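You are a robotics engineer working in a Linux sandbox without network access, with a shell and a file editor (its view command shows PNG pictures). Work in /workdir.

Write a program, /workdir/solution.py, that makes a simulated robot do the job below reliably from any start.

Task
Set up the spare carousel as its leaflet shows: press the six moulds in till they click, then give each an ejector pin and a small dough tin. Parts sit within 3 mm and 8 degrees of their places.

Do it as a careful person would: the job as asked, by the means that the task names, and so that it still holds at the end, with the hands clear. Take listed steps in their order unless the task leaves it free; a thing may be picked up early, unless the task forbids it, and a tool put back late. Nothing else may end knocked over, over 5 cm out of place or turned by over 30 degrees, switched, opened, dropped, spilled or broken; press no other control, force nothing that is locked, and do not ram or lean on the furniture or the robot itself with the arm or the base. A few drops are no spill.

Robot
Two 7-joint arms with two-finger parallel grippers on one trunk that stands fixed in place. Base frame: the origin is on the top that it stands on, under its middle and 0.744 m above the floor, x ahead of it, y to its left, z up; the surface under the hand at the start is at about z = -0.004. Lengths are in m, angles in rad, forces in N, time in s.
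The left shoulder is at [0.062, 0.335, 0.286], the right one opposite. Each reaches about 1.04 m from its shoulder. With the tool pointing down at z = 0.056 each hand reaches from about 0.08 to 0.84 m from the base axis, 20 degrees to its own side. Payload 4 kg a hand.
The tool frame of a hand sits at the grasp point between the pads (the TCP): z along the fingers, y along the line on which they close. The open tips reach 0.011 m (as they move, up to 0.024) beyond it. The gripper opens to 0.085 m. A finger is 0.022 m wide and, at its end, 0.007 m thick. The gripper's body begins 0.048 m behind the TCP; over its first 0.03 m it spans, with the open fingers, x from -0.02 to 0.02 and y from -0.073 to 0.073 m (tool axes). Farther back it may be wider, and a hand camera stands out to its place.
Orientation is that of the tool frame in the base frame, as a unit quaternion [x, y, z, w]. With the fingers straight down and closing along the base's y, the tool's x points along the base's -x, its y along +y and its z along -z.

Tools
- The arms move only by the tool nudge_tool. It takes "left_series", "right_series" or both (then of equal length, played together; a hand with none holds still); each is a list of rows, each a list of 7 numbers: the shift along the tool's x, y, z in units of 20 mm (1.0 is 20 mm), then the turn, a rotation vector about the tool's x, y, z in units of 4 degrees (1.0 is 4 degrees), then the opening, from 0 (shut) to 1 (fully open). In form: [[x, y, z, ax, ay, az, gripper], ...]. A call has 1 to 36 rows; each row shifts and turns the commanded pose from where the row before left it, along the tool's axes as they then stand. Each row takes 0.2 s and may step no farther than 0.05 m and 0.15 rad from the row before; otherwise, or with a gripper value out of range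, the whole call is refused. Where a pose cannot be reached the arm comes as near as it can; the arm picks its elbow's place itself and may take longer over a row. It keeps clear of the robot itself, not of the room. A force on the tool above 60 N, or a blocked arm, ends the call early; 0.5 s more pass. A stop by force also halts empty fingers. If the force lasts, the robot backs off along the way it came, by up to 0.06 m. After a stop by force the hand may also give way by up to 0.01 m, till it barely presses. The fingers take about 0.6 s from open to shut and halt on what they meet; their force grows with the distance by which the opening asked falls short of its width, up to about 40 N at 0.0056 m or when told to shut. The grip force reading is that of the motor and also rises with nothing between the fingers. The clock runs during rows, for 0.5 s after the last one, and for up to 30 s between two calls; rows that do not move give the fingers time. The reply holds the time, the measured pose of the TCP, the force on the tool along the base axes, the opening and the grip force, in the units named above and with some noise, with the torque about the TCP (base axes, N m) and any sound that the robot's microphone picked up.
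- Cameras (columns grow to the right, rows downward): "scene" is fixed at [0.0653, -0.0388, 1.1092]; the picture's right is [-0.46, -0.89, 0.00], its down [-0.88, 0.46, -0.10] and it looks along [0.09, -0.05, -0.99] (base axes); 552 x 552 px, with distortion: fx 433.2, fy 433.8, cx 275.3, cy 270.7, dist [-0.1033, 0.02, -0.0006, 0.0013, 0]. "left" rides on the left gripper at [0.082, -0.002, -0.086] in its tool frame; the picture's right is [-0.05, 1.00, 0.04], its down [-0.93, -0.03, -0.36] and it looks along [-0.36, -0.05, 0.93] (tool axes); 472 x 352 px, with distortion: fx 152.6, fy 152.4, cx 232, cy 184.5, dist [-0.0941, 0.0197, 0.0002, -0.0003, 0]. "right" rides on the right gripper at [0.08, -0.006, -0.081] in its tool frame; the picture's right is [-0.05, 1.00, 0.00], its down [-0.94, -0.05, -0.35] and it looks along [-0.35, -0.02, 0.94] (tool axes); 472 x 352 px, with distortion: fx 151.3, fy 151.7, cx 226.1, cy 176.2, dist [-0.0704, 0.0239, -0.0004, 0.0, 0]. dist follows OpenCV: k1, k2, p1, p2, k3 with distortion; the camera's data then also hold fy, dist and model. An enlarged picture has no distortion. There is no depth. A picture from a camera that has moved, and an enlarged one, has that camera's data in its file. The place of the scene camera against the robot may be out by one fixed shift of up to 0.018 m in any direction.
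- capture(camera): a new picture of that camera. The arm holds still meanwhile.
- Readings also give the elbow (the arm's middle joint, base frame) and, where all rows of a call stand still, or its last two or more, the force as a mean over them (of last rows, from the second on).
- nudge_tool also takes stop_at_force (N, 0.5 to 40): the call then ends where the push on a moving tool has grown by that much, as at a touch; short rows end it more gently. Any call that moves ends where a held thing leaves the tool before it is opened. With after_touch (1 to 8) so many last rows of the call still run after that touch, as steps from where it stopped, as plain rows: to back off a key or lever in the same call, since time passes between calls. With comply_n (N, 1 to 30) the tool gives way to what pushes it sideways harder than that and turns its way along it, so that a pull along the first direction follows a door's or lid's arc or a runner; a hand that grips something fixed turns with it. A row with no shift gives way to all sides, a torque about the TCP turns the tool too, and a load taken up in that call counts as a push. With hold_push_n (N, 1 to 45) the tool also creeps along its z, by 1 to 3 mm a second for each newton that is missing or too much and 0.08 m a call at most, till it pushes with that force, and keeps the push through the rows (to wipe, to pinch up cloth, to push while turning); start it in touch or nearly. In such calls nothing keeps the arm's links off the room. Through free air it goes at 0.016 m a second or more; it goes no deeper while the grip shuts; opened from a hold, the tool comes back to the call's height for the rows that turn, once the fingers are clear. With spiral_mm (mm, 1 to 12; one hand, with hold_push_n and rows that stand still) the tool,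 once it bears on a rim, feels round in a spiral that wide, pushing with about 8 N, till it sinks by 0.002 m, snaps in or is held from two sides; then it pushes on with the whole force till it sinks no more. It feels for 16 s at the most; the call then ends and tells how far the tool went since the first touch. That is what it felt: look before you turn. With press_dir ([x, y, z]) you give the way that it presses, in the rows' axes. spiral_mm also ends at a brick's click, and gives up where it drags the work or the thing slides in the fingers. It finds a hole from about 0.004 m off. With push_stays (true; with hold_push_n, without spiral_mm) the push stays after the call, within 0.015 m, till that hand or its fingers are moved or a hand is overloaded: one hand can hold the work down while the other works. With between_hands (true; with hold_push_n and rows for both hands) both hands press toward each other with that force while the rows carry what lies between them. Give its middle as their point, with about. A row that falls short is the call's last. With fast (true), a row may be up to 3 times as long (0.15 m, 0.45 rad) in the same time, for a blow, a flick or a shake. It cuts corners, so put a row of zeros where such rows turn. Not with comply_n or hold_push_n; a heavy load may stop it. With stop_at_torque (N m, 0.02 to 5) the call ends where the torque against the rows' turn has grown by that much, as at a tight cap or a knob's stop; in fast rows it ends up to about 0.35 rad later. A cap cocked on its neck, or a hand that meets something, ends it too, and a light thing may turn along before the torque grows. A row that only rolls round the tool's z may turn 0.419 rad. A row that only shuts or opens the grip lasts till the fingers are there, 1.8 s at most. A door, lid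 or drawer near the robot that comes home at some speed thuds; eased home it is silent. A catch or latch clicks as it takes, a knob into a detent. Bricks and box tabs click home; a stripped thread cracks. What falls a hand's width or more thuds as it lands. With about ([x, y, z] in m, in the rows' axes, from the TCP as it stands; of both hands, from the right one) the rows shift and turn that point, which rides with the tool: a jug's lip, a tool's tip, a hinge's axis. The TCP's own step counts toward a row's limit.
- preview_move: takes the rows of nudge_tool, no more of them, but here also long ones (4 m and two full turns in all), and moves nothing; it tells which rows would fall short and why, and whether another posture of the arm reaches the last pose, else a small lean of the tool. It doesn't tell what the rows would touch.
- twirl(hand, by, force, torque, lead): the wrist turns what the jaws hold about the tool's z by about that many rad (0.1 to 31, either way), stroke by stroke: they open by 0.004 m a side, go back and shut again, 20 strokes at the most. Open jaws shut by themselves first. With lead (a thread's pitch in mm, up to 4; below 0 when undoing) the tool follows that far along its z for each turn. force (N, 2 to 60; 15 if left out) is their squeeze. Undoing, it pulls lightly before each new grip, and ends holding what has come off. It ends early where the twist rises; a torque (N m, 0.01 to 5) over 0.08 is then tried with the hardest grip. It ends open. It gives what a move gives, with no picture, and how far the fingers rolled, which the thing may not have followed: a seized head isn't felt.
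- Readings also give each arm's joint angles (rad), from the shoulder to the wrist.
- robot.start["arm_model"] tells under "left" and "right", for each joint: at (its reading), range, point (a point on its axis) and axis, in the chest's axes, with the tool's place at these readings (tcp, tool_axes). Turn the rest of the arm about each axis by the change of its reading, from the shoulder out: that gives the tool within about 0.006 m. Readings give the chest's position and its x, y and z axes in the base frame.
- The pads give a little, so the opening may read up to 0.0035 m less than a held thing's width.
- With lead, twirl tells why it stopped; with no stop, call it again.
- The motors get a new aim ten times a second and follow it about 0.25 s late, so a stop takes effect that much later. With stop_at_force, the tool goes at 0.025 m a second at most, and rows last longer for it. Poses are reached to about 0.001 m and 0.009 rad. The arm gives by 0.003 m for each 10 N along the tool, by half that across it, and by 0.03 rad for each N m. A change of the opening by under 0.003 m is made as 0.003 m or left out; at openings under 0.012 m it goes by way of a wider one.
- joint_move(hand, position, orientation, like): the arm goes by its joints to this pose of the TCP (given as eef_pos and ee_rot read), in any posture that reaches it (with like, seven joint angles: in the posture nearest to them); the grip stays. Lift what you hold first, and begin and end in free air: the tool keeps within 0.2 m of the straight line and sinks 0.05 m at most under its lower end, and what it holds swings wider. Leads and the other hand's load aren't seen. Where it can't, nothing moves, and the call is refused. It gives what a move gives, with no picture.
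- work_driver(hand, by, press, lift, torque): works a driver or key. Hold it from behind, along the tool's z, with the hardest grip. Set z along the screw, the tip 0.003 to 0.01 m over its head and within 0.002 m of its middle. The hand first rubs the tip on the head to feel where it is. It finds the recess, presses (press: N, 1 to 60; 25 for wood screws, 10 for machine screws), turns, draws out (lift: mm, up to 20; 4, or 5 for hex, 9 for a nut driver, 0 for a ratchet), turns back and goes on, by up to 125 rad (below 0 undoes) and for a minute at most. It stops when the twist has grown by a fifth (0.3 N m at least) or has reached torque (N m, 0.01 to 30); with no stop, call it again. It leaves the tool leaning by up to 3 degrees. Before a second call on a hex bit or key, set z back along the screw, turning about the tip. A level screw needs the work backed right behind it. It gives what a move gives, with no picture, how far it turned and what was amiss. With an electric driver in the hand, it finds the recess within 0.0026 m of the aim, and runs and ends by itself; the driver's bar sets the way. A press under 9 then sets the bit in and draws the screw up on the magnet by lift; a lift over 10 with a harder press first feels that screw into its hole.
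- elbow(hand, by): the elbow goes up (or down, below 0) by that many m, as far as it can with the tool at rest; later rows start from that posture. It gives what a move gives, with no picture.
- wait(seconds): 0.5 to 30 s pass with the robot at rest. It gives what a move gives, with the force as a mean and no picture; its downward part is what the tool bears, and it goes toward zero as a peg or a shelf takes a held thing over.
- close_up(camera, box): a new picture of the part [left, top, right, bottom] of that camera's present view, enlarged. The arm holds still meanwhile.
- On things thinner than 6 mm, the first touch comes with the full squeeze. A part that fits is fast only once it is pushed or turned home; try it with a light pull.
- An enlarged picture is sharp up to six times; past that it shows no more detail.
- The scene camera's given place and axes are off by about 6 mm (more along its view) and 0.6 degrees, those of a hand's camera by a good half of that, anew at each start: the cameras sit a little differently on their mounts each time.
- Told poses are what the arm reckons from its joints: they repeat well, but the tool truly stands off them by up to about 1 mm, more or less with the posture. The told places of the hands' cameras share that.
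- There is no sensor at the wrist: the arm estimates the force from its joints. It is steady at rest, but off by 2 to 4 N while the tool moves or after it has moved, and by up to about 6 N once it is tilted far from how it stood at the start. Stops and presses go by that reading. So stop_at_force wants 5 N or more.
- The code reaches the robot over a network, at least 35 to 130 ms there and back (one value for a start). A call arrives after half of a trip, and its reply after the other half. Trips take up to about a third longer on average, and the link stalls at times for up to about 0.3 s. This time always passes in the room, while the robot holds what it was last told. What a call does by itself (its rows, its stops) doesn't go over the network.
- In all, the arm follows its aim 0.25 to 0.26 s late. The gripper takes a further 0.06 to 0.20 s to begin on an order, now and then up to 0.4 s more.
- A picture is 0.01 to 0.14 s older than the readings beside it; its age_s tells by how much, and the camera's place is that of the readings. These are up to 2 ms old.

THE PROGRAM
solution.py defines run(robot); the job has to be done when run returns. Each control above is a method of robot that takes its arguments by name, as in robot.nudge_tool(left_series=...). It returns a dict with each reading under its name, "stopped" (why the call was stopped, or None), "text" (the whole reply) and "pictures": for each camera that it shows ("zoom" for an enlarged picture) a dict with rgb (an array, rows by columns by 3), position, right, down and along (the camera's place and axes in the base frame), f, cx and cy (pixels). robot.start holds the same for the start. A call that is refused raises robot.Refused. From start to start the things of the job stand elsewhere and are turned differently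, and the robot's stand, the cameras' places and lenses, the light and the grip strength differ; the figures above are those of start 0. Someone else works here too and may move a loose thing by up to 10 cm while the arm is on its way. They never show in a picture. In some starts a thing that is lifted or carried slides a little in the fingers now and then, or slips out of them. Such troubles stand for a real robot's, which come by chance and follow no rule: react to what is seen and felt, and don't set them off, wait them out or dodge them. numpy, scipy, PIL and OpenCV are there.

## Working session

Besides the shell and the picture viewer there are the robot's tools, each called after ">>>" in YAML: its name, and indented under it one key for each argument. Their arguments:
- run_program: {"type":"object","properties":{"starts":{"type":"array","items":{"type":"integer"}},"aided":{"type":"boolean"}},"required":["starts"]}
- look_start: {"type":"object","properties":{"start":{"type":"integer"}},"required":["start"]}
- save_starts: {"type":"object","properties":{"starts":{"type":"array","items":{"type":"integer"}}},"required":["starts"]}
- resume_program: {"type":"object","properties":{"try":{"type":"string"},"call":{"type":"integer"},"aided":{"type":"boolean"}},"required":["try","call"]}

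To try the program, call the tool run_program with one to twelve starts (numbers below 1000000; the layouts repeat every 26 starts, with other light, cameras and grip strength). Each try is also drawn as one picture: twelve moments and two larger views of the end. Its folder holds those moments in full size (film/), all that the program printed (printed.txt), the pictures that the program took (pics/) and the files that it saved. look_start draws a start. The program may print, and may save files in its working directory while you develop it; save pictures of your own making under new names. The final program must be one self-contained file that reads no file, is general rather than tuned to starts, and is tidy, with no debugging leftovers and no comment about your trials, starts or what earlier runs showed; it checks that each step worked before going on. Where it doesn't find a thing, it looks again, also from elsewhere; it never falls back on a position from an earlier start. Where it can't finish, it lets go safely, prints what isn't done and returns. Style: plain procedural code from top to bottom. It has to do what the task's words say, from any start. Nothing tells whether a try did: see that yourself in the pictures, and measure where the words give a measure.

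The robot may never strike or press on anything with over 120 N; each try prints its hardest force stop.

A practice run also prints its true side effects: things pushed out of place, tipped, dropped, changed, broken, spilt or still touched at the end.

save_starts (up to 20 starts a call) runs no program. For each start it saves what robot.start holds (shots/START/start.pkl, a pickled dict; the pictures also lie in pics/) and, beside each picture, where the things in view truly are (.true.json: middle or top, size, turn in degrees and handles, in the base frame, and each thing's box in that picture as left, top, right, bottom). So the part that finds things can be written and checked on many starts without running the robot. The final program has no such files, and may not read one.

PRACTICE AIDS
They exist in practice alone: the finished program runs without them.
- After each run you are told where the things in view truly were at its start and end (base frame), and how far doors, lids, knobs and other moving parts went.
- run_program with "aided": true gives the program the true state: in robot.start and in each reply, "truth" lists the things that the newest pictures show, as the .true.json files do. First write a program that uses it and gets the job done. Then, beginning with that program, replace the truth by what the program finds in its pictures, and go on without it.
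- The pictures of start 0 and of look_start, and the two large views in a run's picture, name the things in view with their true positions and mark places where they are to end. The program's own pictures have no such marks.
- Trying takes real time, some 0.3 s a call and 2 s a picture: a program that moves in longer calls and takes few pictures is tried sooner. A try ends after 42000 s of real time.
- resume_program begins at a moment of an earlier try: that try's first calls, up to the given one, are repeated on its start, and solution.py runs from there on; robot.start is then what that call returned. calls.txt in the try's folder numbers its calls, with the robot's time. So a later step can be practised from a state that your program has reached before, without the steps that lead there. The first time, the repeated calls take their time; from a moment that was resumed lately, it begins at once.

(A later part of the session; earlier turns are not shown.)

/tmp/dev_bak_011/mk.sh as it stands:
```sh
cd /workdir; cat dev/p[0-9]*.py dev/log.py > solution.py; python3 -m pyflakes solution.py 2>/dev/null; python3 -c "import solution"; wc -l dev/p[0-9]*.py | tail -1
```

```bash
cd /workdir && ls dev runs | head -100 && wc -l dev/p*.py && cat dev/mk.sh && cat dev/p1_head.py dev/p2_vision.py
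```

```text
dev:
aimstat.py
b0.py
base.py
build.sh
cal.pkl
cal.py
cal2.py
clouds.pkl
d0.py
d1.py
d2.py
d3.py
ds.py
e.py
ed.py
ev.py
ev2.py
hf.py
jobs.pkl
k0.py
k1.py
log.py
m.py
mast.py
mast2.py
meas0.py
mk.sh
mont.py
n0.py
p1_head.py
p2_vision.py
p3_arm.py
p4_move.py
p5_survey.py
p6_plan.py
p7_job.py
pf0.py
pf1.py
pf2.py
pf3.py
pins.npy
pl0.py
pl1.py
pn0.pkl
pn0.py
pn1.py
prof.py
prof2.py
prof3.py
rg.py
rs.py
s0.py
s1.py
s2.py
s3.py
s4.py
s5.py
show.py
sol.py
sv0.py
sv1.py
sv2.py
sv3.py
sv4.py
t.py
tr.py
u1.py
v
w0.py
w1.py

runs:
003_start0
005_start0
006_start0
007_start0
007_start16
007_start7
008_start0
008_start15
008_start16
008_start20
008_start24
008_start3
008_start8
008_start9
009_start0
009_start20
009_start3
010_start0
010_start20
010_start3
011_start1
011_start10
011_start11
011_start12
011_start13
011_start14
011_start2
  101 dev/p1_head.py
  473 dev/p2_vision.py
  162 dev/p3_arm.py
  119 dev/p4_move.py
  215 dev/p5_survey.py
  128 dev/p6_plan.py
  280 dev/p7_job.py
   14 dev/pf0.py
   14 dev/pf1.py
   40 dev/pf2.py
   40 dev/pf3.py
   14 dev/pl0.py
   27 dev/pl1.py
   24 dev/pn0.py
    5 dev/pn1.py
   30 dev/prof.py
   37 dev/prof2.py
   36 dev/prof3.py
 1759 total
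cd /workdir; cat dev/p[0-9]*.py dev/log.py > solution.py; echo "$1" >> solution.py; python3 -c "import solution"; wc -l dev/p[0-9]*.py | tail -1
"""Set up the spare carousel: six moulds pressed in, then a pin in each, then a tin in each.

The hand cameras map the bench and are checked against the carousel's seats. Each part is
looked at before it is taken, again in the fingers, and once more in its place.
"""
from functools import lru_cache
from itertools import product
from types import SimpleNamespace

import cv2
import numpy as np
from scipy.ndimage import uniform_filter
from scipy.optimize import least_squares, linear_sum_assignment
from scipy.spatial.transform import Rotation

UP = np.array([0.0, 0.0, 1.0])

# The kit at scale 1. Profiles are half cross-sections: radius and height from the top, in mm.
KINDS = ("mould", "pin", "tin")
PROFILES = {
    "mould": [(23.7, 0), (26.65, 0), (28.1, -1.45), (28.1, -24.5), (27.2, -25.5), (17.3, -25.5), (17.3, -31.9),
              (16.1, -33.1), (4.3, -33.1), (4.4, -18.2), (7.8, -15.3), (11.95, -15.3), (11.95, -9.8), (16.95, -9.8)],
    "pin": [(0, 0), (10.85, 0), (11.3, -0.45), (11.3, -4.9), (3.8, -4.9), (3.8, -35), (1.9, -37), (0, -37)],
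    "tin": [(0, -5), (22.8, 0), (24.8, 0), (25.45, -0.95), (15.3, -16.6), (0, -16.6)],
    "seat": [(19.25, 0), (130, 0), (130, -15.5), (5.6, -15.5), (5.6, -8.8), (17.85, -8.8), (17.85, -1.5)],
    "disc": [(0, 11), (12, 11), (12, 3), (18.5, 3), (18.5, 0), (119, 0), (119, -15.5), (0, -15.5)],
}
RIM_RADII = {"mould": (0.0237, 0.0275), "pin": (0.0112,), "tin": (0.0228, 0.0252)}
WIDTH = {"mould": 0.0552, "pin": 0.0228, "tin": 0.0511}
HEIGHT = {"mould": 0.0332, "pin": 0.037, "tin": 0.0166}
SEATED_TOP = {"seat": 0.0, "mould": 0.0253, "pin": 0.0152, "tin": 0.0322}
MOULD_FLOOR = 0.0098
SEAT_CIRCLE = 0.0825
DISC_RADIUS = 0.119
DISC_TOP = 0.0447
TRAY_TOP = 0.004

# The robot. Columns are upright cylinders: x, y, radius and top.
SIDE = {"right": 1, "left": -1}
SHOULDER = {"right": np.array([0.0602, -0.33, 0.2859]), "left": np.array([0.0602, 0.33, 0.2859])}
UPPER_ARM, FOREARM, WRIST_TO_TOOL = 0.4208, 0.3143, 0.3095
LOWEST_JOINTS = np.array([-3.0, -2.1, -3.0, 0.2, -2.9, -1.95, -2.7])
HIGHEST_JOINTS = np.array([3.0, 2.1, 3.0, 2.49, 2.9, 1.95, 2.7])
FULL_OPENING = 0.085
FINGER_SPHERES = 10
TRUNK_COLUMNS = [(0, 0, 0.053, 0.06), (0.033, 0, 0.036, 0.11), (-0.08, 0, 0.04, 0.125), (-0.03, 0, 0.032, 0.22),
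                 (-0.06, 0, 0.032, 0.36), (-0.09, 0, 0.032, 0.5), (-0.13, 0, 0.05, 1.0),
                 (0.06, 0.33, 0.052, 0.35), (0.06, -0.33, 0.052, 0.35)]
SURVEY_HEIGHT = 0.37

# Grips by a part's head and by its foot: the width, how far under the top that is, how far the
# finger tips reach past it, and by how much the jaws are asked to shut beyond the width.
GRIPS = {
    "mould": ((0.0552, 0.0075, 0.0055, 0.012), (0.0552, 0.016, 0.006, 0.012)),
    "pin": ((0.0228, 0.0025, 0.006, 0.008), (0.0076, 0.026, 0.007, 0.007)),
    "tin": ((0.0511, 0.0005, 0.005, 0.003), (0.0511, 0.003, 0.005, 0.003)),
}
JAW_ROOM = 0.009
TIP_ROOM = 0.0012
LEANS = np.radians([0, -12, 12, -22, 22, -32, 32, -39, -45, 45])
LIFT = 0.1
CARRY_HEIGHT = 0.092
ENTRY = {"mould": 0.014, "pin": 0.04, "tin": 0.018}

# Slants at which a part can be set down (a tin rights itself from 80 degrees), the tool's leans for that,
# and its lean for taking the part up again.
RESTS = {"mould": np.radians([0, 90, 180]), "pin": np.radians([75, 180]), "tin": np.radians([0, 40, 80, 180])}
BENCH_LEANS = np.radians(np.arange(-40, 71, 10))
LEAN_AGAIN = {"mould": 0.85, "pin": 0.65, "tin": 0.0}


def unit(vectors):
    return vectors / np.maximum(np.linalg.norm(vectors, axis=-1, keepdims=True), 1e-12)


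def apart(first, second):
    """Distance as seen from above."""
    return np.linalg.norm(np.asarray(first)[..., :2] - np.asarray(second)[..., :2], axis=-1)


def level(angles):
    """Level unit vectors at these angles from the x axis."""
    return np.stack([np.cos(angles), np.sin(angles), np.zeros_like(angles, float)], -1)


def around(middle, radius):
    """Twelve points on a level circle."""
    return middle + radius * level(np.arange(12) * np.pi / 6)


def slant_of(axes):
    return np.arccos(np.clip(axes[..., 2], -1, 1))


def middle_of(part):
    return part.top - part.axis * HEIGHT[part.kind] / 2


def rest_height(kind, slants):
    """How high the middle of a part's top is over its lowest point."""
    return np.max([radius * np.sin(slants) - height * np.cos(slants) for radius, height in PROFILES[kind]], 0) / 1000


# ---------------------------------------------------------------- pictures

def as_picture(data, hand=None):
    """A picture with its camera, in the form that the functions below use."""
    axes = np.column_stack([data["right"], data["down"], data["along"]])
    axes = Rotation.from_matrix(axes).as_matrix()
    place = np.array(data["position"], float)
    return SimpleNamespace(
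        rgb=np.ascontiguousarray(data["rgb"], np.uint8), hand=hand, edges={},
        told=(place, axes), place=place, axes=axes,
        focal=np.array([data["f"], data.get("fy", data["f"])], float),
        middle=np.array([data["cx"], data["cy"]], float),
        dist=np.array(data.get("dist", np.zeros(5)), float))


def correct(pic, error):
    """Apply a mounting error (shift and rotation vector, camera axes) to a picture's camera."""
    place, axes = pic.told
    pic.place = place + axes @ error[:3]
    pic.axes = axes @ Rotation.from_rotvec(error[3:]).as_matrix()
    return pic


def project(pic, points):
    """Pixels of points in the base frame; far outside the picture for what is behind it."""
    local = (points - pic.place) @ pic.axes
    flat = local[..., :2] / np.maximum(local[..., 2:], 1e-3)
    square = np.minimum((flat ** 2).sum(-1, keepdims=True), 16.0)
    pixels = pic.middle + pic.focal * flat * (1 + pic.dist[0] * square + pic.dist[1] * square ** 2)
    return np.where(square < 9.0, pixels, -1e3)


def rays(pic, pixels):
    """Unit directions of pixels in the base frame."""
    flat = ((np.asarray(pixels, float) - pic.middle) / pic.focal).reshape(-1, 1, 2)
    flat = cv2.undistortPointsIter(flat, np.eye(3), pic.dist, None, None,
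                                   (cv2.TERM_CRITERIA_COUNT, 30, 0))[:, 0]
    return unit(np.column_stack([flat, np.ones(len(flat))]) @ pic.axes.T)


def on_level(pic, pixels, height):
    """Where the rays of pixels meet a level plane."""
    directions = rays(pic, pixels)
    return pic.place + directions * (height - pic.place[2]) / np.minimum(directions[:, 2:], -0.1)


def sample(image, pixels):
    """Interpolated values of an image at an array (rows, columns, 2) of pixels; 0 outside."""
    return cv2.remap(image, pixels.astype(np.float32), None, cv2.INTER_LINEAR)


def in_view(pic, points, margin=0):
    pixels = project(pic, points)
    size = np.array(pic.rgb.shape[1::-1]) - 1
    return ((pixels >= margin) & (pixels <= size - margin)).all(-1)


def level_grid(centre, half, step):
    """A square of points on the level plane through centre."""
    offsets = np.arange(-half, half + step / 2, step)
    x, y = np.meshgrid(offsets, offsets)
    return np.asarray(centre) + np.stack([x, y, 0 * x], -1)


def edge_field(rgb, floor=1.0):
    """Edge directions as doubled angles, of length near 1 on any crisp edge, faint or strong."""
    smooth = cv2.GaussianBlur(rgb.astype(np.float32), (0, 0), 0.9)
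    gx = cv2.Sobel(smooth, -1, 1, 0, scale=0.125)
    gy = cv2.Sobel(smooth, -1, 0, 1, scale=0.125)
    power = (gx * gx + gy * gy).mean(-1) + 1e-6
    softness = np.sqrt(cv2.morphologyEx(power, cv2.MORPH_OPEN, np.ones((7, 7))) / power)
    weight = np.minimum(1.5 * (1 - softness), 1) ** 2
    weight /= cv2.dilate(power, np.ones((3, 3))) + floor + 2 * np.quantile(power, 0.3)
    return np.stack([(gx * gx - gy * gy).mean(-1), (2 * gx * gy).mean(-1)], -1) * weight[..., None]


def edges_of(pic, blur):
    if blur not in pic.edges:
        pic.edges[blur] = cv2.GaussianBlur(edges_of(pic, 0), (0, 0), blur) if blur else edge_field(pic.rgb)
    return pic.edges[blur]


# ---------------------------------------------------------------- round things in pictures

@lru_cache(maxsize=None)
def visible_edges(kind, degrees, distance):
    """Edge points of a round thing, with their tangents and weights, seen from its +x side, so far off its axis."""
    profile = np.array(PROFILES[kind], float)
    solid = np.zeros((500, 1400), np.uint8)
    cv2.fillPoly(solid, [np.round(profile * [10, -10] + [0, 50]).astype(np.int32)], 1)
    solid = cv2.erode(solid, np.ones((3, 3), np.uint8))
    eye = distance * np.array([np.sin(np.radians(degrees)), 0, np.cos(np.radians(degrees))])
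    points, tangents = [], []
    for (radius, height), (next_radius, next_height) in zip(profile, np.roll(profile, -1, 0)):
        if not 0 < radius < 125:
            continue
        angles = np.linspace(0, 2 * np.pi, 16 + 2 * int(radius), endpoint=False)
        points += [[radius * np.cos(a), radius * np.sin(a), height] for a in angles]
        tangents += [[-np.sin(a), np.cos(a), 0] for a in angles]
        slope = (radius - next_radius) / max(height - next_height, 1)
        grazing = (radius + slope * (eye[2] - height)) / max(eye[0], 1)
        if next_height < height - 3 and abs(grazing) < 0.67:
            for h, side in product(np.arange(next_height + 1, height - 0.5, 1.5 * distance / eye[0]), (-1, 1)):
                outward = np.array([grazing, side * np.sqrt(1 - grazing ** 2)])
                points.append([*outward * (radius + slope * (h - height)), h])
                tangents.append([*outward * slope, 1])
    points, tangents = np.array(points), np.array(tangents)
    sight = points[:, None] + unit(eye - points)[:, None] * np.arange(0.5, 60, 0.5)[:, None]
    cells = np.stack([10 * np.hypot(sight[..., 0], sight[..., 1]), 50 - 10 * sight[..., 2]], -1)
    seen = ~sample(solid, np.round(cells)).any(1)
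    points, tangents = points[seen], tangents[seen]
    flat = distance * unit(points - eye)
    weights = 1 / (1 - np.linalg.norm(flat[:, None] - flat, axis=-1) / 2).clip(0).sum(1)
    return points / 1000, tangents, weights / weights.mean()


def outline(pic, kind, scale, tops, axes, view):
    """For each of some poses of a round thing: the pixels of its edges and the edge field expected there."""
    tops, axes = np.broadcast_arrays(np.atleast_2d(tops), np.atleast_2d(axes))
    points, tangents, weights = (values[::3 if len(tops) > 500 else 1] for values in visible_edges(kind, *view))
    across = unit(np.cross(axes, pic.place - tops + 1e-7))
    frames = np.stack([np.cross(across, axes), across, axes], 1)
    points = tops[:, None] + scale * points @ frames
    pixels = project(pic, points)
    x, y = np.moveaxis(unit(project(pic, points + 1e-4 * tangents @ frames) - pixels), -1, 0)
    return pixels, np.stack([y * y - x * x, -2 * x * y], -1) * weights[:, None]


def match(pic, kind, scale, tops, axes, view, blur=0):
    """The share of a round thing's edges that the picture shows, for each of some poses."""
    pixels, expected = outline(pic, kind, scale, tops, axes, view)
    return (sample(edges_of(pic, blur), pixels) * expected).sum(-1).mean(1)


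def view_of(pic, top, axis):
    """Angle off a thing's axis (degrees) and distance (mm) of the camera, coarsely."""
    sight = pic.place - top
    degrees = np.degrees(np.arccos(np.clip(unit(sight) @ axis, -1, 1)))
    return 3 * round(degrees / 3), 30 * max(3, round(np.linalg.norm(sight) / 0.03))


def joint_match(pics, kind, scale, tops, axes, blur=0):
    """The mean match in several pictures, for poses that are near to one another."""
    top, axis = np.reshape(tops, (-1, 3)).mean(0), unit(np.reshape(axes, (-1, 3)).mean(0))
    return np.mean([match(pic, kind, scale, tops, axes, view_of(pic, top, axis), blur) for pic in pics], 0)


def climb(score, start, steps, rounds):
    """Pattern search for the highest score; score takes rows of parameters."""
    best, steps = np.array(start, float), np.array(steps, float)
    moves = np.array(list(product(*[(0, -1, 1) if step else (0,) for step in steps])))
    moves = moves[np.abs(moves).sum(1) <= 3]
    for _ in range(60):
        values = score(best + moves * steps)
        best = best + moves[values.argmax()] * steps
        if values.argmax() == 0:
            steps, rounds = steps / 2, rounds - 1
            if rounds == 0:
                break
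    return best, values.max()


def fit_upright(pic, kind, scale, guess, reach):
    """The middle of the top of an upright round thing at the height of guess, and its match."""
    def score(rows):
        nearer = rows[:, 3:].clip(-0.025, 0.025)
        return match(pic, kind, scale, rows[:, :3] + nearer * (pic.place - rows[:, :3]), UP, view)

    pixel = max((guess - pic.place) @ pic.axes[:, 2], 0.05) / pic.focal[0]
    step = max(1.5 * pixel, 0.0008, reach / 30)
    tops = level_grid(guess, reach, step).reshape(-1, 3)
    rough = match(pic, kind, scale, tops, UP, view_of(pic, guess, UP), round(0.5 * step / pixel))
    found = []
    for _ in range(4):
        start = tops[rough.argmax()]
        rough[np.linalg.norm(tops - start, axis=1) < 1.5 * step] = -1
        view = view_of(pic, start, UP)
        found.append(climb(score, [*start, 0], [step / 2, step / 2, 0, 0.008], 4))
    best, share = max(found, key=lambda item: item[1])
    return best[:3], share


def fit_depth(pic, kind, scale, top):
    """The top of an upright thing, moved along the line of sight to where its size fits best."""
    tops = top + np.linspace(-0.008, 0.008, 33)[:, None] * (top - pic.place) / (top - pic.place)[2]
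    return tops[joint_match([pic], kind, scale, tops, UP).argmax()]


def fit_pose(pics, kind, scale, tops, axes, starts=6):
    """Top, axis and match of a round thing that is near one of these poses.
< truncated lines 415-441 >
...a part that may have slid between the pads, though hardly straight along the sight."""
    slides = np.array(list(product(range(-9, 10), repeat=3))) * [0.001, 0.05, 0.001]
    found, axis, share = fit_pose([pic], kind, scale, top + slides * [1, 0, 1] @ tool_axes.T,
                                  Rotation.from_rotvec(slides * [0, 1, 0] @ tool_axes.T).apply(axis))
    sight = unit(top - pic.place)
    along, across = (found - top) @ sight, np.linalg.norm(np.cross(found - top, sight))
    return found + (np.clip(along, -1.2 * across, 1.2 * across) - along) * sight, axis, share


def top_view(pic, grid):
    """A picture redrawn on a level grid, as if its camera had looked straight down."""
    step, middle = grid[0, 1, 0] - grid[0, 0, 0], grid.mean((0, 1))
    shrink = step * pic.focal[0] / np.linalg.norm(middle - pic.place)
    rgb = cv2.GaussianBlur(pic.rgb, (0, 0), 0.35 * shrink) if shrink > 1.5 else pic.rgb
    rgb = cv2.remap(rgb, project(pic, grid).astype(np.float32), None, cv2.INTER_CUBIC,
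                    borderMode=cv2.BORDER_REPLICATE)
    return SimpleNamespace(
        rgb=rgb, edges={0: edge_field(rgb, 0.5) * in_view(pic, grid, 1)[..., None]},
        place=pic.place, axes=np.diag([1.0, 1.0, -1.0]), focal=np.full(2, (pic.place[2] - middle[2]) / step),
        middle=(pic.place - grid[0, 0])[:2] / step, dist=np.zeros(5))


def ring_map(pic, grid, radii):
    """For each point of a level grid: how complete the circles of these radii around it are."""
    step = grid[0, 1, 0] - grid[0, 0, 0]
    field = edges_of(top_view(pic, grid), 0)
    size = int(max(radii) / step) + 2
    y, x = np.mgrid[-size:size + 1, -size:size + 1]
    ring = sum(np.maximum(0, 1 - abs(np.hypot(x, y) - radius / step)) for radius in radii)
    kernel = ring / ring.sum() * np.exp(2j * np.arctan2(y, x))
    return cv2.filter2D(field[..., 0], -1, kernel.real) + cv2.filter2D(field[..., 1], -1, kernel.imag)


def patch_look(pic, centre, half):
    """The colour of a level square, and how much pattern it has beyond smooth shading."""
    face = np.float32(sample(pic.rgb, project(pic, level_grid(centre, half, half / 7))))
    shading = np.polynomial.polynomial.polyvander2d(*np.indices(face.shape[:2]).reshape(2, -1), [2, 2])
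    grey = face.mean(-1).ravel()
    pattern = grey - shading @ np.linalg.lstsq(shading, grey, rcond=None)[0]
    return np.median(face, (0, 1)), pattern.std() / max(np.median(grey), 1)


def is_grey(colours):
    return colours.min(-1) > 0.62 * colours.max(-1)


def right_colour(pic, kind, top, slack=1.0):
    """Dough is yellow; moulds and pins are grey, and the head of a pin is plain and bright."""
    colour, pattern = patch_look(pic, top, 0.24 * WIDTH[kind])
    red, green, blue = colour
    if kind == "tin":
        return blue < 0.7 * green and 0.5 * red < green < 1.15 * red
    ground = np.median(sample(pic.rgb, project(pic, around(top, 0.016)[None])))
    return is_grey(colour) and (kind == "mould" or pattern < 0.04 * slack and slack * colour.mean() > 0.9 * ground)


def convincing(pics, part, scale):
    """Whether a fallen part's match rests on edges of all directions, and on something of its colour."""
    core = part.top - np.linspace(0.2, 0.8, 7)[:, None] * part.axis * HEIGHT[part.kind] * scale
    grey = np.mean([is_grey(sample(pic.rgb, project(pic, core[None]))) for pic in pics])
    worst = []
    for pic in pics:
        pixels, expected = outline(pic, part.kind, scale, part.top, part.axis, view_of(pic, part.top, part.axis))
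        kept = unit(expected[0]) @ level(np.arange(12) * np.pi / 6)[:, :2].T < 0.5
        shown = (sample(edges_of(pic, 0), pixels) * expected).sum(-1)
        worst.append(np.min(shown @ kept / (np.linalg.norm(expected, axis=-1) @ kept + 1e-9)))
    enough = part.share > (0.24 if part.kind == "pin" else 0.33)
    return enough and np.mean(worst) > 0.19 and (part.kind == "tin" or grey > 0.35)


def upright_parts(pic, kind, scale, height):
    """All upright parts of a kind, with their tops at this height, that a picture shows."""
    size = np.array(pic.rgb.shape[1::-1])
    middle, *corners = on_level(pic, size * np.array([(0.5, 0.5), (0, 0), (0, 1), (1, 0), (1, 1)]), height)
    grid = level_grid(middle, min(np.abs(corners - middle).max(), 0.3), 0.0012)
    rings = ring_map(pic, grid, scale * np.array(RIM_RADII[kind]))
    guesses = grid[(rings == cv2.dilate(rings, np.ones((15, 15)))) & (rings > 0.3)]
    fits = [fit_upright(pic, kind, scale, guess, 0.003) for guess in guesses
            if in_view(pic, around(guess, WIDTH[kind] / 2)).all() and right_colour(pic, kind, guess)]
    return [SimpleNamespace(kind=kind, top=top, axis=UP, share=share) for top, share in fits if share > 0.38]


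def rough_poses(pic, kind, scale, centre):
    """Tops and axes at which a part roughly matches, turned in any way and with its middle within 5 cm of a place."""
    rises = np.linspace(-0.995, 0.995, 200)
    axes = level(2.4 * np.arange(200)) * np.sqrt(1 - rises[:, None] ** 2) + rises[:, None] * UP
    stride = 0.00125 * pic.focal[0] / ((centre - pic.place) @ pic.axes[:, 2])
    middle, size = project(pic, centre), int(600 * np.hypot(WIDTH[kind], HEIGHT[kind]))
    grid = middle + stride * level_grid([0, 0, 0], 44 + size, 1)[..., :2]
    field, maps = sample(edges_of(pic, 1), grid), []
    for axis in axes:
        top = centre + axis * HEIGHT[kind] * scale / 2
        pixels, expected = outline(pic, kind, scale, top, axis, (view_of(pic, top, axis)[0], 300))
        columns, rows = (np.round((pixels[0] - middle) / stride).astype(int).clip(-size, size) + size).T
        template = np.zeros((2 * size + 1, 2 * size + 1, 2), np.float32)
        np.add.at(template, (rows, columns), expected[0] / (len(rows) + 15))
        maps.append(cv2.matchTemplate(field, template, cv2.TM_CCORR))
    for some_maps, some_axes in zip(np.split(np.array(maps), [40, 160]), np.split(axes, [40, 160])):
        shares = some_maps.max(0)
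        peaks = (shares == cv2.dilate(shares, np.ones((11, 11)))) & (shares > 0.1)
        for pixel, axis in zip(grid[size:-size, size:-size][peaks], some_axes[some_maps.argmax(0)[peaks]]):
            yield on_level(pic, pixel, centre[2])[0] + axis * HEIGHT[kind] * scale / 2, axis


def hide_edges(pic, parts, scale):
    """Take the edges of known parts out of a picture's edge field."""
    mask = np.ones(pic.rgb.shape[:2], np.float32)
    for part in parts:
        pixels, _ = outline(pic, part.kind, scale, part.top, part.axis, view_of(pic, part.top, part.axis))
        for pixel in np.round(pixels[0]).astype(int).tolist():
            cv2.circle(mask, pixel, round(0.0025 * pic.focal[0] / np.linalg.norm(part.top - pic.place)), 0, -1)
    pic.edges = {0: edges_of(pic, 0) * mask[..., None]}


def tumbled_parts(pics, kind, scale, centres, bench):
    """Parts in any pose near some places, as several pictures show them; the likeliest first."""
    guesses, tried, found = [], [], []
    for pic, centre in product(pics, centres):
        for top, axis in rough_poses(pic, kind, scale, centre):
            tops = top + np.arange(-24, 21, 2)[:, None] * 0.001 * unit(top - pic.place)
            shares = joint_match(pics, kind, scale, tops, axis, 1)
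            shares *= tops[:, 2] > bench + rest_height(kind, slant_of(axis)) * scale - 0.006
            guesses.append((shares.max(), tops[shares.argmax()], axis))
    for _, top, axis in sorted(guesses, key=lambda guess: -guess[0]):
        if len(tried) < 20 and not any(apart(top, other) < 0.006 and axis @ way > 0.8 for other, way in tried):
            tried.append((top, axis))
            top, axis, share = fit_pose(pics, kind, scale, top, axis)
            if kind == "pin" and share > 0.2 and abs(axis[2] - np.cos(RESTS[kind][0])) > 0.05 and abs(axis[2]) < 0.75:
                lying = unit(axis * [1, 1, 0]) * np.sin(RESTS[kind][0]) + np.cos(RESTS[kind][0]) * UP
                tops = top + 0.0015 * np.array(list(product(range(-3, 4), range(-3, 4), range(-4, 5))))
                top, axis, share = max((top, axis, share), fit_pose(pics, kind, scale, tops, lying),
                                       key=lambda pose: pose[2])
            found.append(SimpleNamespace(kind=kind, top=top, axis=axis, share=share))
    return sorted(found, key=lambda part: -part.share)


# ---------------------------------------------------------------- the carousel in pictures

def find_disc(pics):
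    """The rough middle of the orange disc, where these pictures agree on it, and their agreement."""
    grid = level_grid([0.3, 0, DISC_TOP], 1.2, 0.005)
    orange, seen = np.zeros(grid.shape[:2]), np.full(grid.shape[:2], 0.5)
    for pic in pics:
        hue, saturation, value = cv2.split(cv2.cvtColor(pic.rgb, cv2.COLOR_RGB2HSV))
        pixels = project(pic, grid)
        orange += sample(np.float32((hue > 4) & (hue < 32) & (saturation > 110) & (value > 70)), pixels)
        seen += sample(np.float32(value > 55), pixels)
    radius = np.hypot(*np.mgrid[-33:34, -33:34]) * 0.005 / DISC_RADIUS
    inside, outside = radius < 0.95, (radius > 1.1) & (radius < 1.35)
    score = cv2.filter2D(orange / seen, -1, inside / inside.sum() - outside / outside.sum())
    return grid[np.unravel_index(score.argmax(), score.shape)], score.max()


def seat_places(middle, turn, scale):
    """The six seats of a disc (or of discs at rows of places)."""
    return middle[..., None, :] + SEAT_CIRCLE * scale * level(turn + np.arange(6) * np.pi / 3)


def sight_seats(pic, middle, reach):
    """The pixels of the empty seats in a picture of the whole disc."""
    grid = level_grid(middle, DISC_RADIUS + reach, 0.0012)
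    rings = np.max([ring_map(pic, grid, [radius]) for radius in (0.0175, 0.019, 0.0205, 0.022)], 0)
    rings = cv2.dilate(rings, np.ones((5, 5)))
    middles = level_grid(middle, reach, 0.002).reshape(-1, 3)
    best = (-1, None, None)
    for turn, scale in product(np.radians(np.arange(0, 60, 2)), np.arange(0.88, 1.17, 0.02)):
        seats = seat_places(middles, turn, scale)
        score = sample(rings, (seats - grid[0, 0])[..., :2] / 0.0012).mean(1)
        best = max(best, (score.max(), seats[score.argmax()], scale), key=lambda item: item[0])
    _, seats, scale = best
    for reach in (0.005, 0.001):
        fits = [fit_upright(pic, "seat", scale, seat, reach) for seat in seats]
        seats = np.array([top for top, _ in fits])
        good = np.array([share > 0.35 for _, share in fits])
        sides = np.linalg.norm(seats - np.roll(seats, 1, 0), axis=1)[good & np.roll(good, 1)]
        scale = sides.mean() / SEAT_CIRCLE if len(sides) else scale
    return project(pic, seats[good])


def adjust_camera(sightings, height, height_doubt):
    """The camera's mounting error and the disc that best explain the seats seen from several sides.

    Gives the error and the middle, turn and scale of the disc.
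    """
    def misses(x):
        seats = seat_places(x[6:9], x[9], x[10])
        points = np.vstack([on_level(correct(pic, x[:6]), pixels, x[8]) for pic, pixels in sightings])
        return (points - seats[apart(points[:, None], seats).argmin(1)])[:, :2].ravel()

    def residuals(x):
        return np.r_[misses(x) / 0.0005, x[:3] / 0.008, x[3:6] / 0.01, (x[8] - height) / height_doubt]

    first = on_level(*max(sightings, key=lambda item: len(item[1])), height)[:, :2]
    middle = np.linalg.lstsq(np.c_[2 * first, np.ones(len(first))], (first ** 2).sum(1), rcond=None)[0][:2]
    spoke = first[0] - middle
    start = np.r_[np.zeros(6), middle, height, np.arctan2(spoke[1], spoke[0]), np.linalg.norm(spoke) / SEAT_CIRCLE]
    x = least_squares(residuals, start, loss="soft_l1", f_scale=2.0, x_scale=0.01).x
    return x[:6], x[6:9], x[9], x[10]


# ---------------------------------------------------------------- the bench in pictures

def find_wall(pics, centre):
    """The wall as a huge column, from the two long edges of the bench around a point on it."""
    grid = level_grid(centre, 0.64, 0.004)
    field = np.mean([edges_of(top_view(pic, grid), 0) for pic in pics], 0)
    angles, offsets = np.radians(np.arange(-25, 25, 0.25)), np.arange(-0.6, 1.0, 0.004)
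    lines = np.array([np.histogram(grid @ level(angle), offsets, weights=field @ level(2 * angle)[:2])[0]
                      for angle in angles])
    front, back = lines * (offsets[1:] < 0), lines * (offsets[1:] > 0.62)
    best = (front.max(1) + back.max(1)).argmax()
    return (*(offsets[back[best].argmax()] - 0.015 + 50) * level(angles[best])[:2], 50, 2.0)


def raised_points(pics, bench):
    """Points above the bench on which three pictures agree that were taken at one height."""
    def mean(image):
        return cv2.blur(image, (7, 7))

    def deviation(image):
        return np.sqrt(np.maximum(mean(image * image) - mean(image) ** 2, 0) + 1.0)

    eye, step = pics[0].place, 0.0025
    grid = level_grid([*eye[:2], bench], 0.6, step)
    flats = [sample(np.float32(pic.rgb.mean(-1)), project(pic, grid)) for pic in pics]
    zooms = 1 + np.arange(-0.15, 1.3, 0.014) * np.linspace(1, 1.9, 104)
    scores = np.ones((len(zooms), *grid.shape[:2]), np.float32)
    first, first_mean, first_deviation = flats[0], mean(flats[0]), deviation(flats[0])
    for (index, zoom), (pic, flat) in product(enumerate(zooms), zip(pics[1:], flats[1:])):
        moved = cv2.warpAffine(flat, np.c_[np.eye(2), (pic.place - eye)[:2] * (zoom - 1) / step], flat.shape)
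        likeness = (mean(first * moved) - first_mean * mean(moved)) / (first_deviation * deviation(moved))
        scores[index] = np.minimum(scores[index], likeness)
    best, peak = scores.argmax(0), scores.max(0)
    scores[abs(zooms[:, None, None] - zooms[best]) < 0.13] = -1
    inside = np.all([in_view(pic, grid, 12) for pic in pics], 0)
    sure = inside & (peak > 0.88) & (1 - scores.max(0) > 2.5 * (1 - peak) + 0.03) & (first_deviation > 3)
    points = eye + (grid[sure] - eye) / zooms[best[sure], None]
    return points[points[:, 2] > bench + 0.016]


def cloud_columns(clouds):
    """Thin columns up to those points of some clouds that are dense, or that a second cloud confirms."""
    cell, low, shape = 0.01, np.array([-0.3, -1.5, -0.05]), (150, 300, 45)
    bounds = np.c_[low, low + cell * np.array(shape)]
    nearby = np.array([uniform_filter(np.float32(np.histogramdd(cloud, shape, bounds)[0]), 3) * 27 for cloud in clouds])
    real = ((nearby > 7.5).sum(0) >= 2) | (nearby.sum(0) > 150)
    points = np.vstack(clouds)
    points = points[((points > bounds[:, 0]) & (points < bounds[:, 1])).all(1)]
    cells = ((points - low) / cell).astype(int)
    points, cells = points[real[tuple(cells.T)]], cells[real[tuple(cells.T)]]
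    keys = cells[:, 0] * shape[1] + cells[:, 1]
    order = np.argsort(keys)
    groups = np.split(points[order], np.flatnonzero(np.diff(keys[order])) + 1)
    return np.reshape([(*group[:, :2].mean(0), 0.003, np.quantile(group[:, 2], 0.8))
                       for group in groups if len(group) >= 6], (-1, 4))
```

```bash
cd /workdir && sed -n 175,210p dev/p2_vision.py; cat dev/p3_arm.py dev/p4_move.py
```

```text
    found = []
    for _ in range(4):
        start = tops[rough.argmax()]
        rough[np.linalg.norm(tops - start, axis=1) < 1.5 * step] = -1
        view = view_of(pic, start, UP)
        found.append(climb(score, [*start, 0], [step / 2, step / 2, 0, 0.008], 4))
    best, share = max(found, key=lambda item: item[1])
    return best[:3], share


def fit_depth(pic, kind, scale, top):
    """The top of an upright thing, moved along the line of sight to where its size fits best."""
    tops = top + np.linspace(-0.008, 0.008, 33)[:, None] * (top - pic.place) / (top - pic.place)[2]
    return tops[joint_match([pic], kind, scale, tops, UP).argmax()]


def fit_pose(pics, kind, scale, tops, axes, starts=6):
    """Top, axis and match of a round thing that is near one of these poses.

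    One picture says little about distance and tilt, so these are then kept near those of the middle pose.
    """
    def poses(rows):
        return top + rows[..., :3] @ shifts, unit(axis + rows[..., 3:] @ tilts)

    def score(tops, axes, blur):
        strayed = 10 * np.abs((tops - middle) @ unit(sight)) + 0.2 * np.linalg.norm(axes - middle_axis, axis=-1)
        return joint_match(pics, kind, scale, tops, axes, blur) - strayed * (len(pics) == 1) / (1 + blur)

    tops, axes = np.broadcast_arrays(np.atleast_2d(tops), np.atleast_2d(axes))
    middle, middle_axis = tops.mean(0), unit(axes.mean(0))
    sight, found = middle - pics[0].place, []
    for index in np.argsort(-score(tops, axes, 2))[:3 * starts:3]:
        top, axis = tops[index], axes[index]
        for blur, step in ((2, 2.0), (0, 1.0)):
            across = unit(np.cross(axis, sight + 1e-7))
            shifts = np.array([across * np.linalg.norm(sight), np.cross(across, sight), 4 * sight]) / pics[0].focal[0]


# ---------------------------------------------------------------- a model of the arms

def pointing(heading, lean=0.0):
    """Tool axes for fingers that point down, with the camera toward heading and the tips leant that way."""
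    heading, lean = np.broadcast_arrays(heading, lean)
    return Rotation.from_euler("ZY", np.stack([heading + np.pi, lean + np.pi], -1)).as_matrix()


def bearing_of(hand, place):
    offset = place - SHOULDER[hand]
    return np.arctan2(offset[..., 1], offset[..., 0])


def posture(hand, place, axes):
    """Joint angles with the elbow straight up, for a pose of the tool or for rows of poses."""
    wrist = place - WRIST_TO_TOOL * axes[..., 2]
    bearing = bearing_of(hand, wrist)
    out, up = apart(wrist, SHOULDER[hand]), wrist[..., 2] - SHOULDER[hand][2]
    bend = np.arccos(np.clip((out ** 2 + up ** 2 - UPPER_ARM ** 2 - FOREARM ** 2) / (2 * UPPER_ARM * FOREARM), -1, 1))
    pitch = np.arctan2(out, up) - np.arctan2(FOREARM * np.sin(bend), UPPER_ARM + FOREARM * np.cos(bend))
    forearm = Rotation.from_euler("ZY", np.stack([bearing, pitch + bend], -1))
    local = forearm.inv().as_matrix() @ (axes * [-1, -1, 1])
    roll = np.arctan(local[..., 1, 2] / (local[..., 0, 2] + 1e-9))
    rest = Rotation.from_rotvec(-roll[..., None] * UP).as_matrix() @ local
    flex, spin = np.arctan2(rest[..., 0, 2], rest[..., 2, 2]), np.arctan2(rest[..., 1, 0], rest[..., 1, 1])
    side = SIDE[hand]
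    return np.stack([side * bearing, pitch, 0 * pitch, bend, -side * roll, flex, -side * spin], -1)


def within_limits(joints, slack=0.0):
    return ((joints > LOWEST_JOINTS - slack) & (joints < HIGHEST_JOINTS + slack)).all(-1)


def links(hand, joints):
    """Elbow, wrist, tool place and tool axes for rows of joint angles."""
    side = SIDE[hand]
    angles = np.atleast_2d(joints) * [side, 1, -side, 1, -side, 1, -side]
    upper = Rotation.from_euler("ZY", angles[:, :2])
    forearm = upper * Rotation.from_euler("ZY", angles[:, 2:4])
    axes = (forearm * Rotation.from_euler("ZYZ", angles[:, 4:])).as_matrix() * [-1, -1, 1]
    elbow = SHOULDER[hand] + UPPER_ARM * upper.apply(UP)
    wrist = elbow + FOREARM * forearm.apply(UP)
    return elbow, wrist, wrist + WRIST_TO_TOOL * axes[..., 2], axes


def tip_reach(opening):
    """How far the finger tips reach beyond the tool's point."""
    return np.interp(opening, [0, 0.022, 0.04, 0.0545, 0.07, 0.085], [0.024, 0.0237, 0.0224, 0.0201, 0.0162, 0.0107])


def hand_spheres(opening):
    """The hand as spheres in the tool frame, the fingers first: x, y, z, radius and the room wanted around each."""
    half, tip = opening / 2, tip_reach(opening)
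    side = [(x, half + 0.004, tip - 0.004, 0.005, 0.01) for x in (-0.007, 0.007)]
    side += [(0, half + 0.005, tip - 0.019, 0.012, 0.01), (0, half + 0.012, tip - 0.037, 0.015, 0.012),
             (0, half + 0.017, tip - 0.055, 0.018, 0.015), (0, 0.05, -0.07, 0.023, 0.02),
             (0.055, 0.025, -0.152, 0.035, 0.04)]
    body = [(0, 0, -0.095, 0.042, 0.025), (-0.04, 0, -0.09, 0.026, 0.03), (0.087, 0, -0.097, 0.032, 0.04)]
    body += [(0, 0, z, 0.05, 0.04) for z in (-0.15, -0.2, -0.25, -0.31)]
    return np.array([(x, sign * y, *rest) for x, y, *rest in side for sign in (-1, 1)] + body)


def arm_spheres(hand, joints, spheres):
    """Middles (for each row of joints), radii and wanted room of the hand's spheres and the arm's."""
    elbow, wrist, place, axes = links(hand, joints)
    arm = [elbow + share * (wrist - elbow) for share in (0, 0.25, 0.5, 0.75)]
    arm += [elbow + share * (SHOULDER[hand] - elbow) for share in (0.2, 0.4)]
    middles = np.hstack([place[:, None] + spheres[:, :3] @ axes.transpose(0, 2, 1), np.stack(arm, 1)])
    return middles, np.r_[spheres[:, 3], [0.06] * len(arm)], np.r_[spheres[:, 4], [0.04] * len(arm)]


def crowding(hand, joints, spheres, columns):
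    """For each row of joints and each sphere: 0 with all the room it wants, 1 where it meets a column."""
    middles, radii, wanted = arm_spheres(hand, joints, spheres)
    result = np.zeros(middles.shape[:2])
    for index, points in enumerate(middles.transpose(1, 0, 2)):
        margin, centre = radii[index] + wanted[index], points.mean(0)
        near = columns[(columns[:, 3] > points[:, 2].min() - margin)
                       & (apart(columns, centre) - columns[:, 2] < apart(points, centre).max() + margin)]
        beside, above = apart(points[:, None], near) - near[:, 2], points[:, 2:] - near[:, 3]
        gaps = np.hypot(beside.clip(0), above.clip(0)) + np.maximum(beside, above).clip(None, 0)
        result[:, index] = (margin - gaps.min(1, initial=margin)) / wanted[index]
    return result


def collides(tight):
    """For rows of crowding: whether the hand or the arm meets something, or the fingers do more than graze it."""
    return (tight[:, :FINGER_SPHERES].max(1) > 1.25) | (tight[:, FINGER_SPHERES:].max(1) > 1)


def part_column(job, part):
    slant = slant_of(part.axis)
    radius = (WIDTH[part.kind] + 0.6 * HEIGHT[part.kind] * np.sin(slant)) * job.scale / 2 + 0.002
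    return (*middle_of(part)[:2], radius, part.top[2] + rest_height(part.kind, np.pi - slant) * job.scale)


def obstacles(job, hand, other_joints, but=(9, 9)):
    """All that a hand has to keep clear of, as columns, but for the parts at one place."""
    middles, radii, _ = arm_spheres(other_hand(hand), other_joints, hand_spheres(FULL_OPENING))
    columns = TRUNK_COLUMNS + [(x, y, radius, 1.0) for (x, y, _), radius in zip(middles[0], radii)]
    x, y, top = job.middle
    columns += [(x, y, 9.0, bench_height(job)), (x, y, DISC_RADIUS * job.scale, top), (x, y, 0.012, top + 0.012)]
    columns += [(*seat[:2], 0.029 * job.scale, top + SEATED_TOP["tin" if count == 3 else "mould"] * job.scale)
                for seat, count in zip(job.seats, job.filled) if count and apart(seat, but) > 0.012]
    columns += [part_column(job, part) for part in job.loose if apart(part.top, but) > 0.012]
    return np.vstack([columns, job.clutter])


def other_hand(hand):
    return "left" if hand == "right" else "right"


def bench_height(job):
    return job.middle[2] - DISC_TOP * job.scale


def seated_top(job, kind, seat):
    return job.seats[seat] + SEATED_TOP[kind] * job.scale * UP


def waiting_seats(job, kind):
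    return [seat for seat in range(6) if job.filled[seat] == KINDS.index(kind)]


def parking_pose(job, hand):
    """An arm folded up, and swung outward as far as it takes to leave the work to the other one."""
    for bearing in SIDE[hand] * np.radians(np.arange(45, -86, -10)):
        place = SHOULDER[hand] * [1, 1, 0] + 0.3 * level(bearing) + SURVEY_HEIGHT * UP
        if apart(place, job.middle) > 0.85:
            break
    return place, pointing(bearing)


def detours(hand, joints):
    """A posture, and others with the tool raised above it or drawn toward the middle of its reach."""
    _, _, place, axes = links(hand, joints)
    inward = (0.38 - apart(place, SHOULDER[hand])) * level(bearing_of(hand, place))
    top = max(SURVEY_HEIGHT - place[0, 2], 0)
    places = np.vstack([place + share * inward + rise * UP for share, rise in
                        ((0, 0.05), (0.2, 0.1), (0.6, 0.03), (1, 0.06), (0, top), (1, top), (1.3, top))])
    others = posture(hand, places, axes)
    flipped = abs(others[:, 4] - joints[4]) > 1.6
    others[flipped, 4:] = (others[flipped, 4:] * [1, -1, 1] + [0, np.pi, 0]) % (2 * np.pi) - np.pi
    return [joints, *others[within_limits(others)]]


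def route(hand, start, goal, spheres, columns):
    """The shortest way by the joints that is no tighter than its ends, as postures; None if all collide."""
    allowed = np.maximum(crowding(hand, [start, goal], spheres, columns).max(0), 0.3) + 0.1
    ways = [np.array([start, first, second, goal]) for first in detours(hand, start) for second in detours(hand, goal)]
    best, least = None, 0.6
    for way in sorted(ways, key=lambda way: np.abs(np.diff(way, axis=0)).sum()):
        steps = [np.linspace(a, b, 2 + int(np.abs((b - a) * [4, 4, 4, 3, 2, 2, 1]).max() / 0.2))
                 for a, b in zip(way, way[1:])]
        excess = (crowding(hand, np.vstack(steps), spheres, columns) - allowed).max()
        if excess < least:
            best, least = way, excess
        if least <= 0:
            break
    return best


# ---------------------------------------------------------------- moving and looking

def command(job, control, **arguments):
    """Use a control, keep its readings and note a click; True unless it was stopped."""
    job.now = control(**arguments)
    heard = job.now["text"].partition("heard:")[2]
    job.clicked = job.clicked or "snap" in heard or "click" in heard
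    return not job.now["stopped"]


def tool_pose(readings, hand):
    return np.array(readings[hand + "_eef_pos"]), Rotation.from_quat(readings[hand + "_ee_rot"]).as_matrix()


def nudge(job, hand, rows, **options):
    """Play rows of shifts (m) and turns (rad) in the tool's axes, with the jaws as last set."""
    series = [[*(row[:3] / 0.02), *(np.degrees(row[3:]) / 4), job.opening[hand] / FULL_OPENING] for row in rows]
    return command(job, job.robot.nudge_tool, **{hand + "_series": np.array(series).tolist()}, **options)


def set_jaws(job, hand, opening):
    opening = float(np.clip(opening, 0, FULL_OPENING))
    if opening != job.opening[hand]:
        job.opening[hand] = opening
        nudge(job, hand, np.zeros((2, 6)))


def slide(job, hand, place, axes=None, step=0.02, **options):
    """A short straight move; True unless it was stopped."""
    here, turned = tool_pose(job.now, hand)
    spin = np.zeros(3) if axes is None else Rotation.from_matrix(turned.T @ axes).as_rotvec()
    count = min(1 + int(max(np.linalg.norm(place - here) / step, np.linalg.norm(spin) / 0.08)), 36)
    frames = turned @ Rotation.from_rotvec(np.outer(np.arange(count), spin / count)).as_matrix()
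    return nudge(job, hand, np.c_[(place - here) @ frames, np.tile(spin, (count, 1))] / count, **options)


def lower(job, hand, place, axes, force, step=0.004):
    """Go toward a pose till something is met twice at the same height; how far above the pose that is."""
    height = np.inf
    for _ in range(4):
        free = slide(job, hand, place, axes, step, stop_at_force=force)
        before, height = height, job.now[hand + "_eef_pos"][2] - place[2]
        if free or before - height < 0.001:
            break
    return height


def rise(job, hand, by):
    return slide(job, hand, tool_pose(job.now, hand)[0] + by * UP)


def swing(job, hand, joints):
    """Go to a posture by the joints, in halves if it is too far at once; True if the arm got there."""
    _, _, places, frames = links(hand, joints)
    try:
        free = command(job, job.robot.joint_move, hand=hand, position=places[0].tolist(),
                       orientation=Rotation.from_matrix(frames[0]).as_quat().tolist(), like=joints.tolist())
    except job.robot.Refused:
        half = (joints - job.now[hand + "_joint angles"]) / 2
        return abs(half).max() > 0.25 and swing(job, hand, joints - half) and swing(job, hand, joints)
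    late_report = "left the tool" in job.now["text"] and not job.held
    return free or (late_report and swing(job, hand, joints))


def travel(job, hand, place, axes):
    """Go to a pose in free air by a clear way; True if the tool got there."""
    goal = posture(hand, place, axes)
    start = np.array(job.now[hand + "_joint angles"])
    spheres = hand_spheres(job.now[hand + "_opening"])
    if job.held and job.held.hand == hand:
        spheres = np.vstack([spheres, (*middle_of(job.held), 0.03, 0.015)])
    columns = obstacles(job, hand, job.now[other_hand(hand) + "_joint angles"])
    way = route(hand, start, goal, spheres, columns) if within_limits(goal) else None
    if way is None:
        return False
    job.parked.discard(hand)
    for first, second in zip(way, way[1:]):
        legs = int(np.ceil(np.abs((second - first) * [1, 1, 0.2, 0.7, 0.7, 0.6, 0.2]).max()))
        if not all(swing(job, hand, joints) for joints in np.linspace(first, second, legs + 1)[1:]):
            return False
    return np.linalg.norm(tool_pose(job.now, hand)[0] - place) < 0.01


def park(job, hand):
    if hand not in job.parked and travel(job, hand, *parking_pose(job, hand)):
        job.parked.add(hand)


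def capture(job, hand):
    picture = as_picture(job.robot.capture(camera=hand)["pictures"][hand], hand)
    return correct(picture, job.camera_error.get(hand, np.zeros(6)))


def look(job, hand, points):
    """An enlarged picture from a hand's camera that takes in these points."""
    view = as_picture(job.robot.start["pictures"][hand])
    (first_place, first_axes), (place, axes) = tool_pose(job.robot.start, hand), tool_pose(job.now, hand)
    view.place, view.axes = place + axes @ first_axes.T @ (view.place - first_place), axes @ first_axes.T @ view.axes
    size = np.array(view.rgb.shape[1::-1])
    pixels = project(view, np.reshape(points, (-1, 3))).clip(0, size)
    half = size * max((np.ptp(pixels, axis=0) / size).max(), 1 / 6) / 2
    middle = np.clip((pixels.min(0) + pixels.max(0)) / 2, half, size - half)
    box = np.round(np.r_[middle - half, middle + half]).astype(int).tolist()
    picture = as_picture(job.robot.close_up(camera=hand, box=box)["pictures"]["zoom"], hand)
    return correct(picture, job.camera_error.get(hand, np.zeros(6)))


def view_from_above(job, hand, target, radius, height, turn, aside=0.0):
    """Move over a target, as far as the arm's reach allows, and take its picture; None if it can't."""
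    heading = bearing_of(hand, target) + turn
    wish = target - 0.025 * level(heading) + aside * level(heading + np.pi / 2)
    out = np.clip(apart(wish, SHOULDER[hand]), 0.27, 0.58) * level(bearing_of(hand, wish))
    park(job, other_hand(hand))
    if not travel(job, hand, SHOULDER[hand] * [1, 1, 0] + out + height * UP, pointing(heading)):
        return None
    set_jaws(job, hand, FULL_OPENING)
    return look(job, hand, around(target, radius))
```

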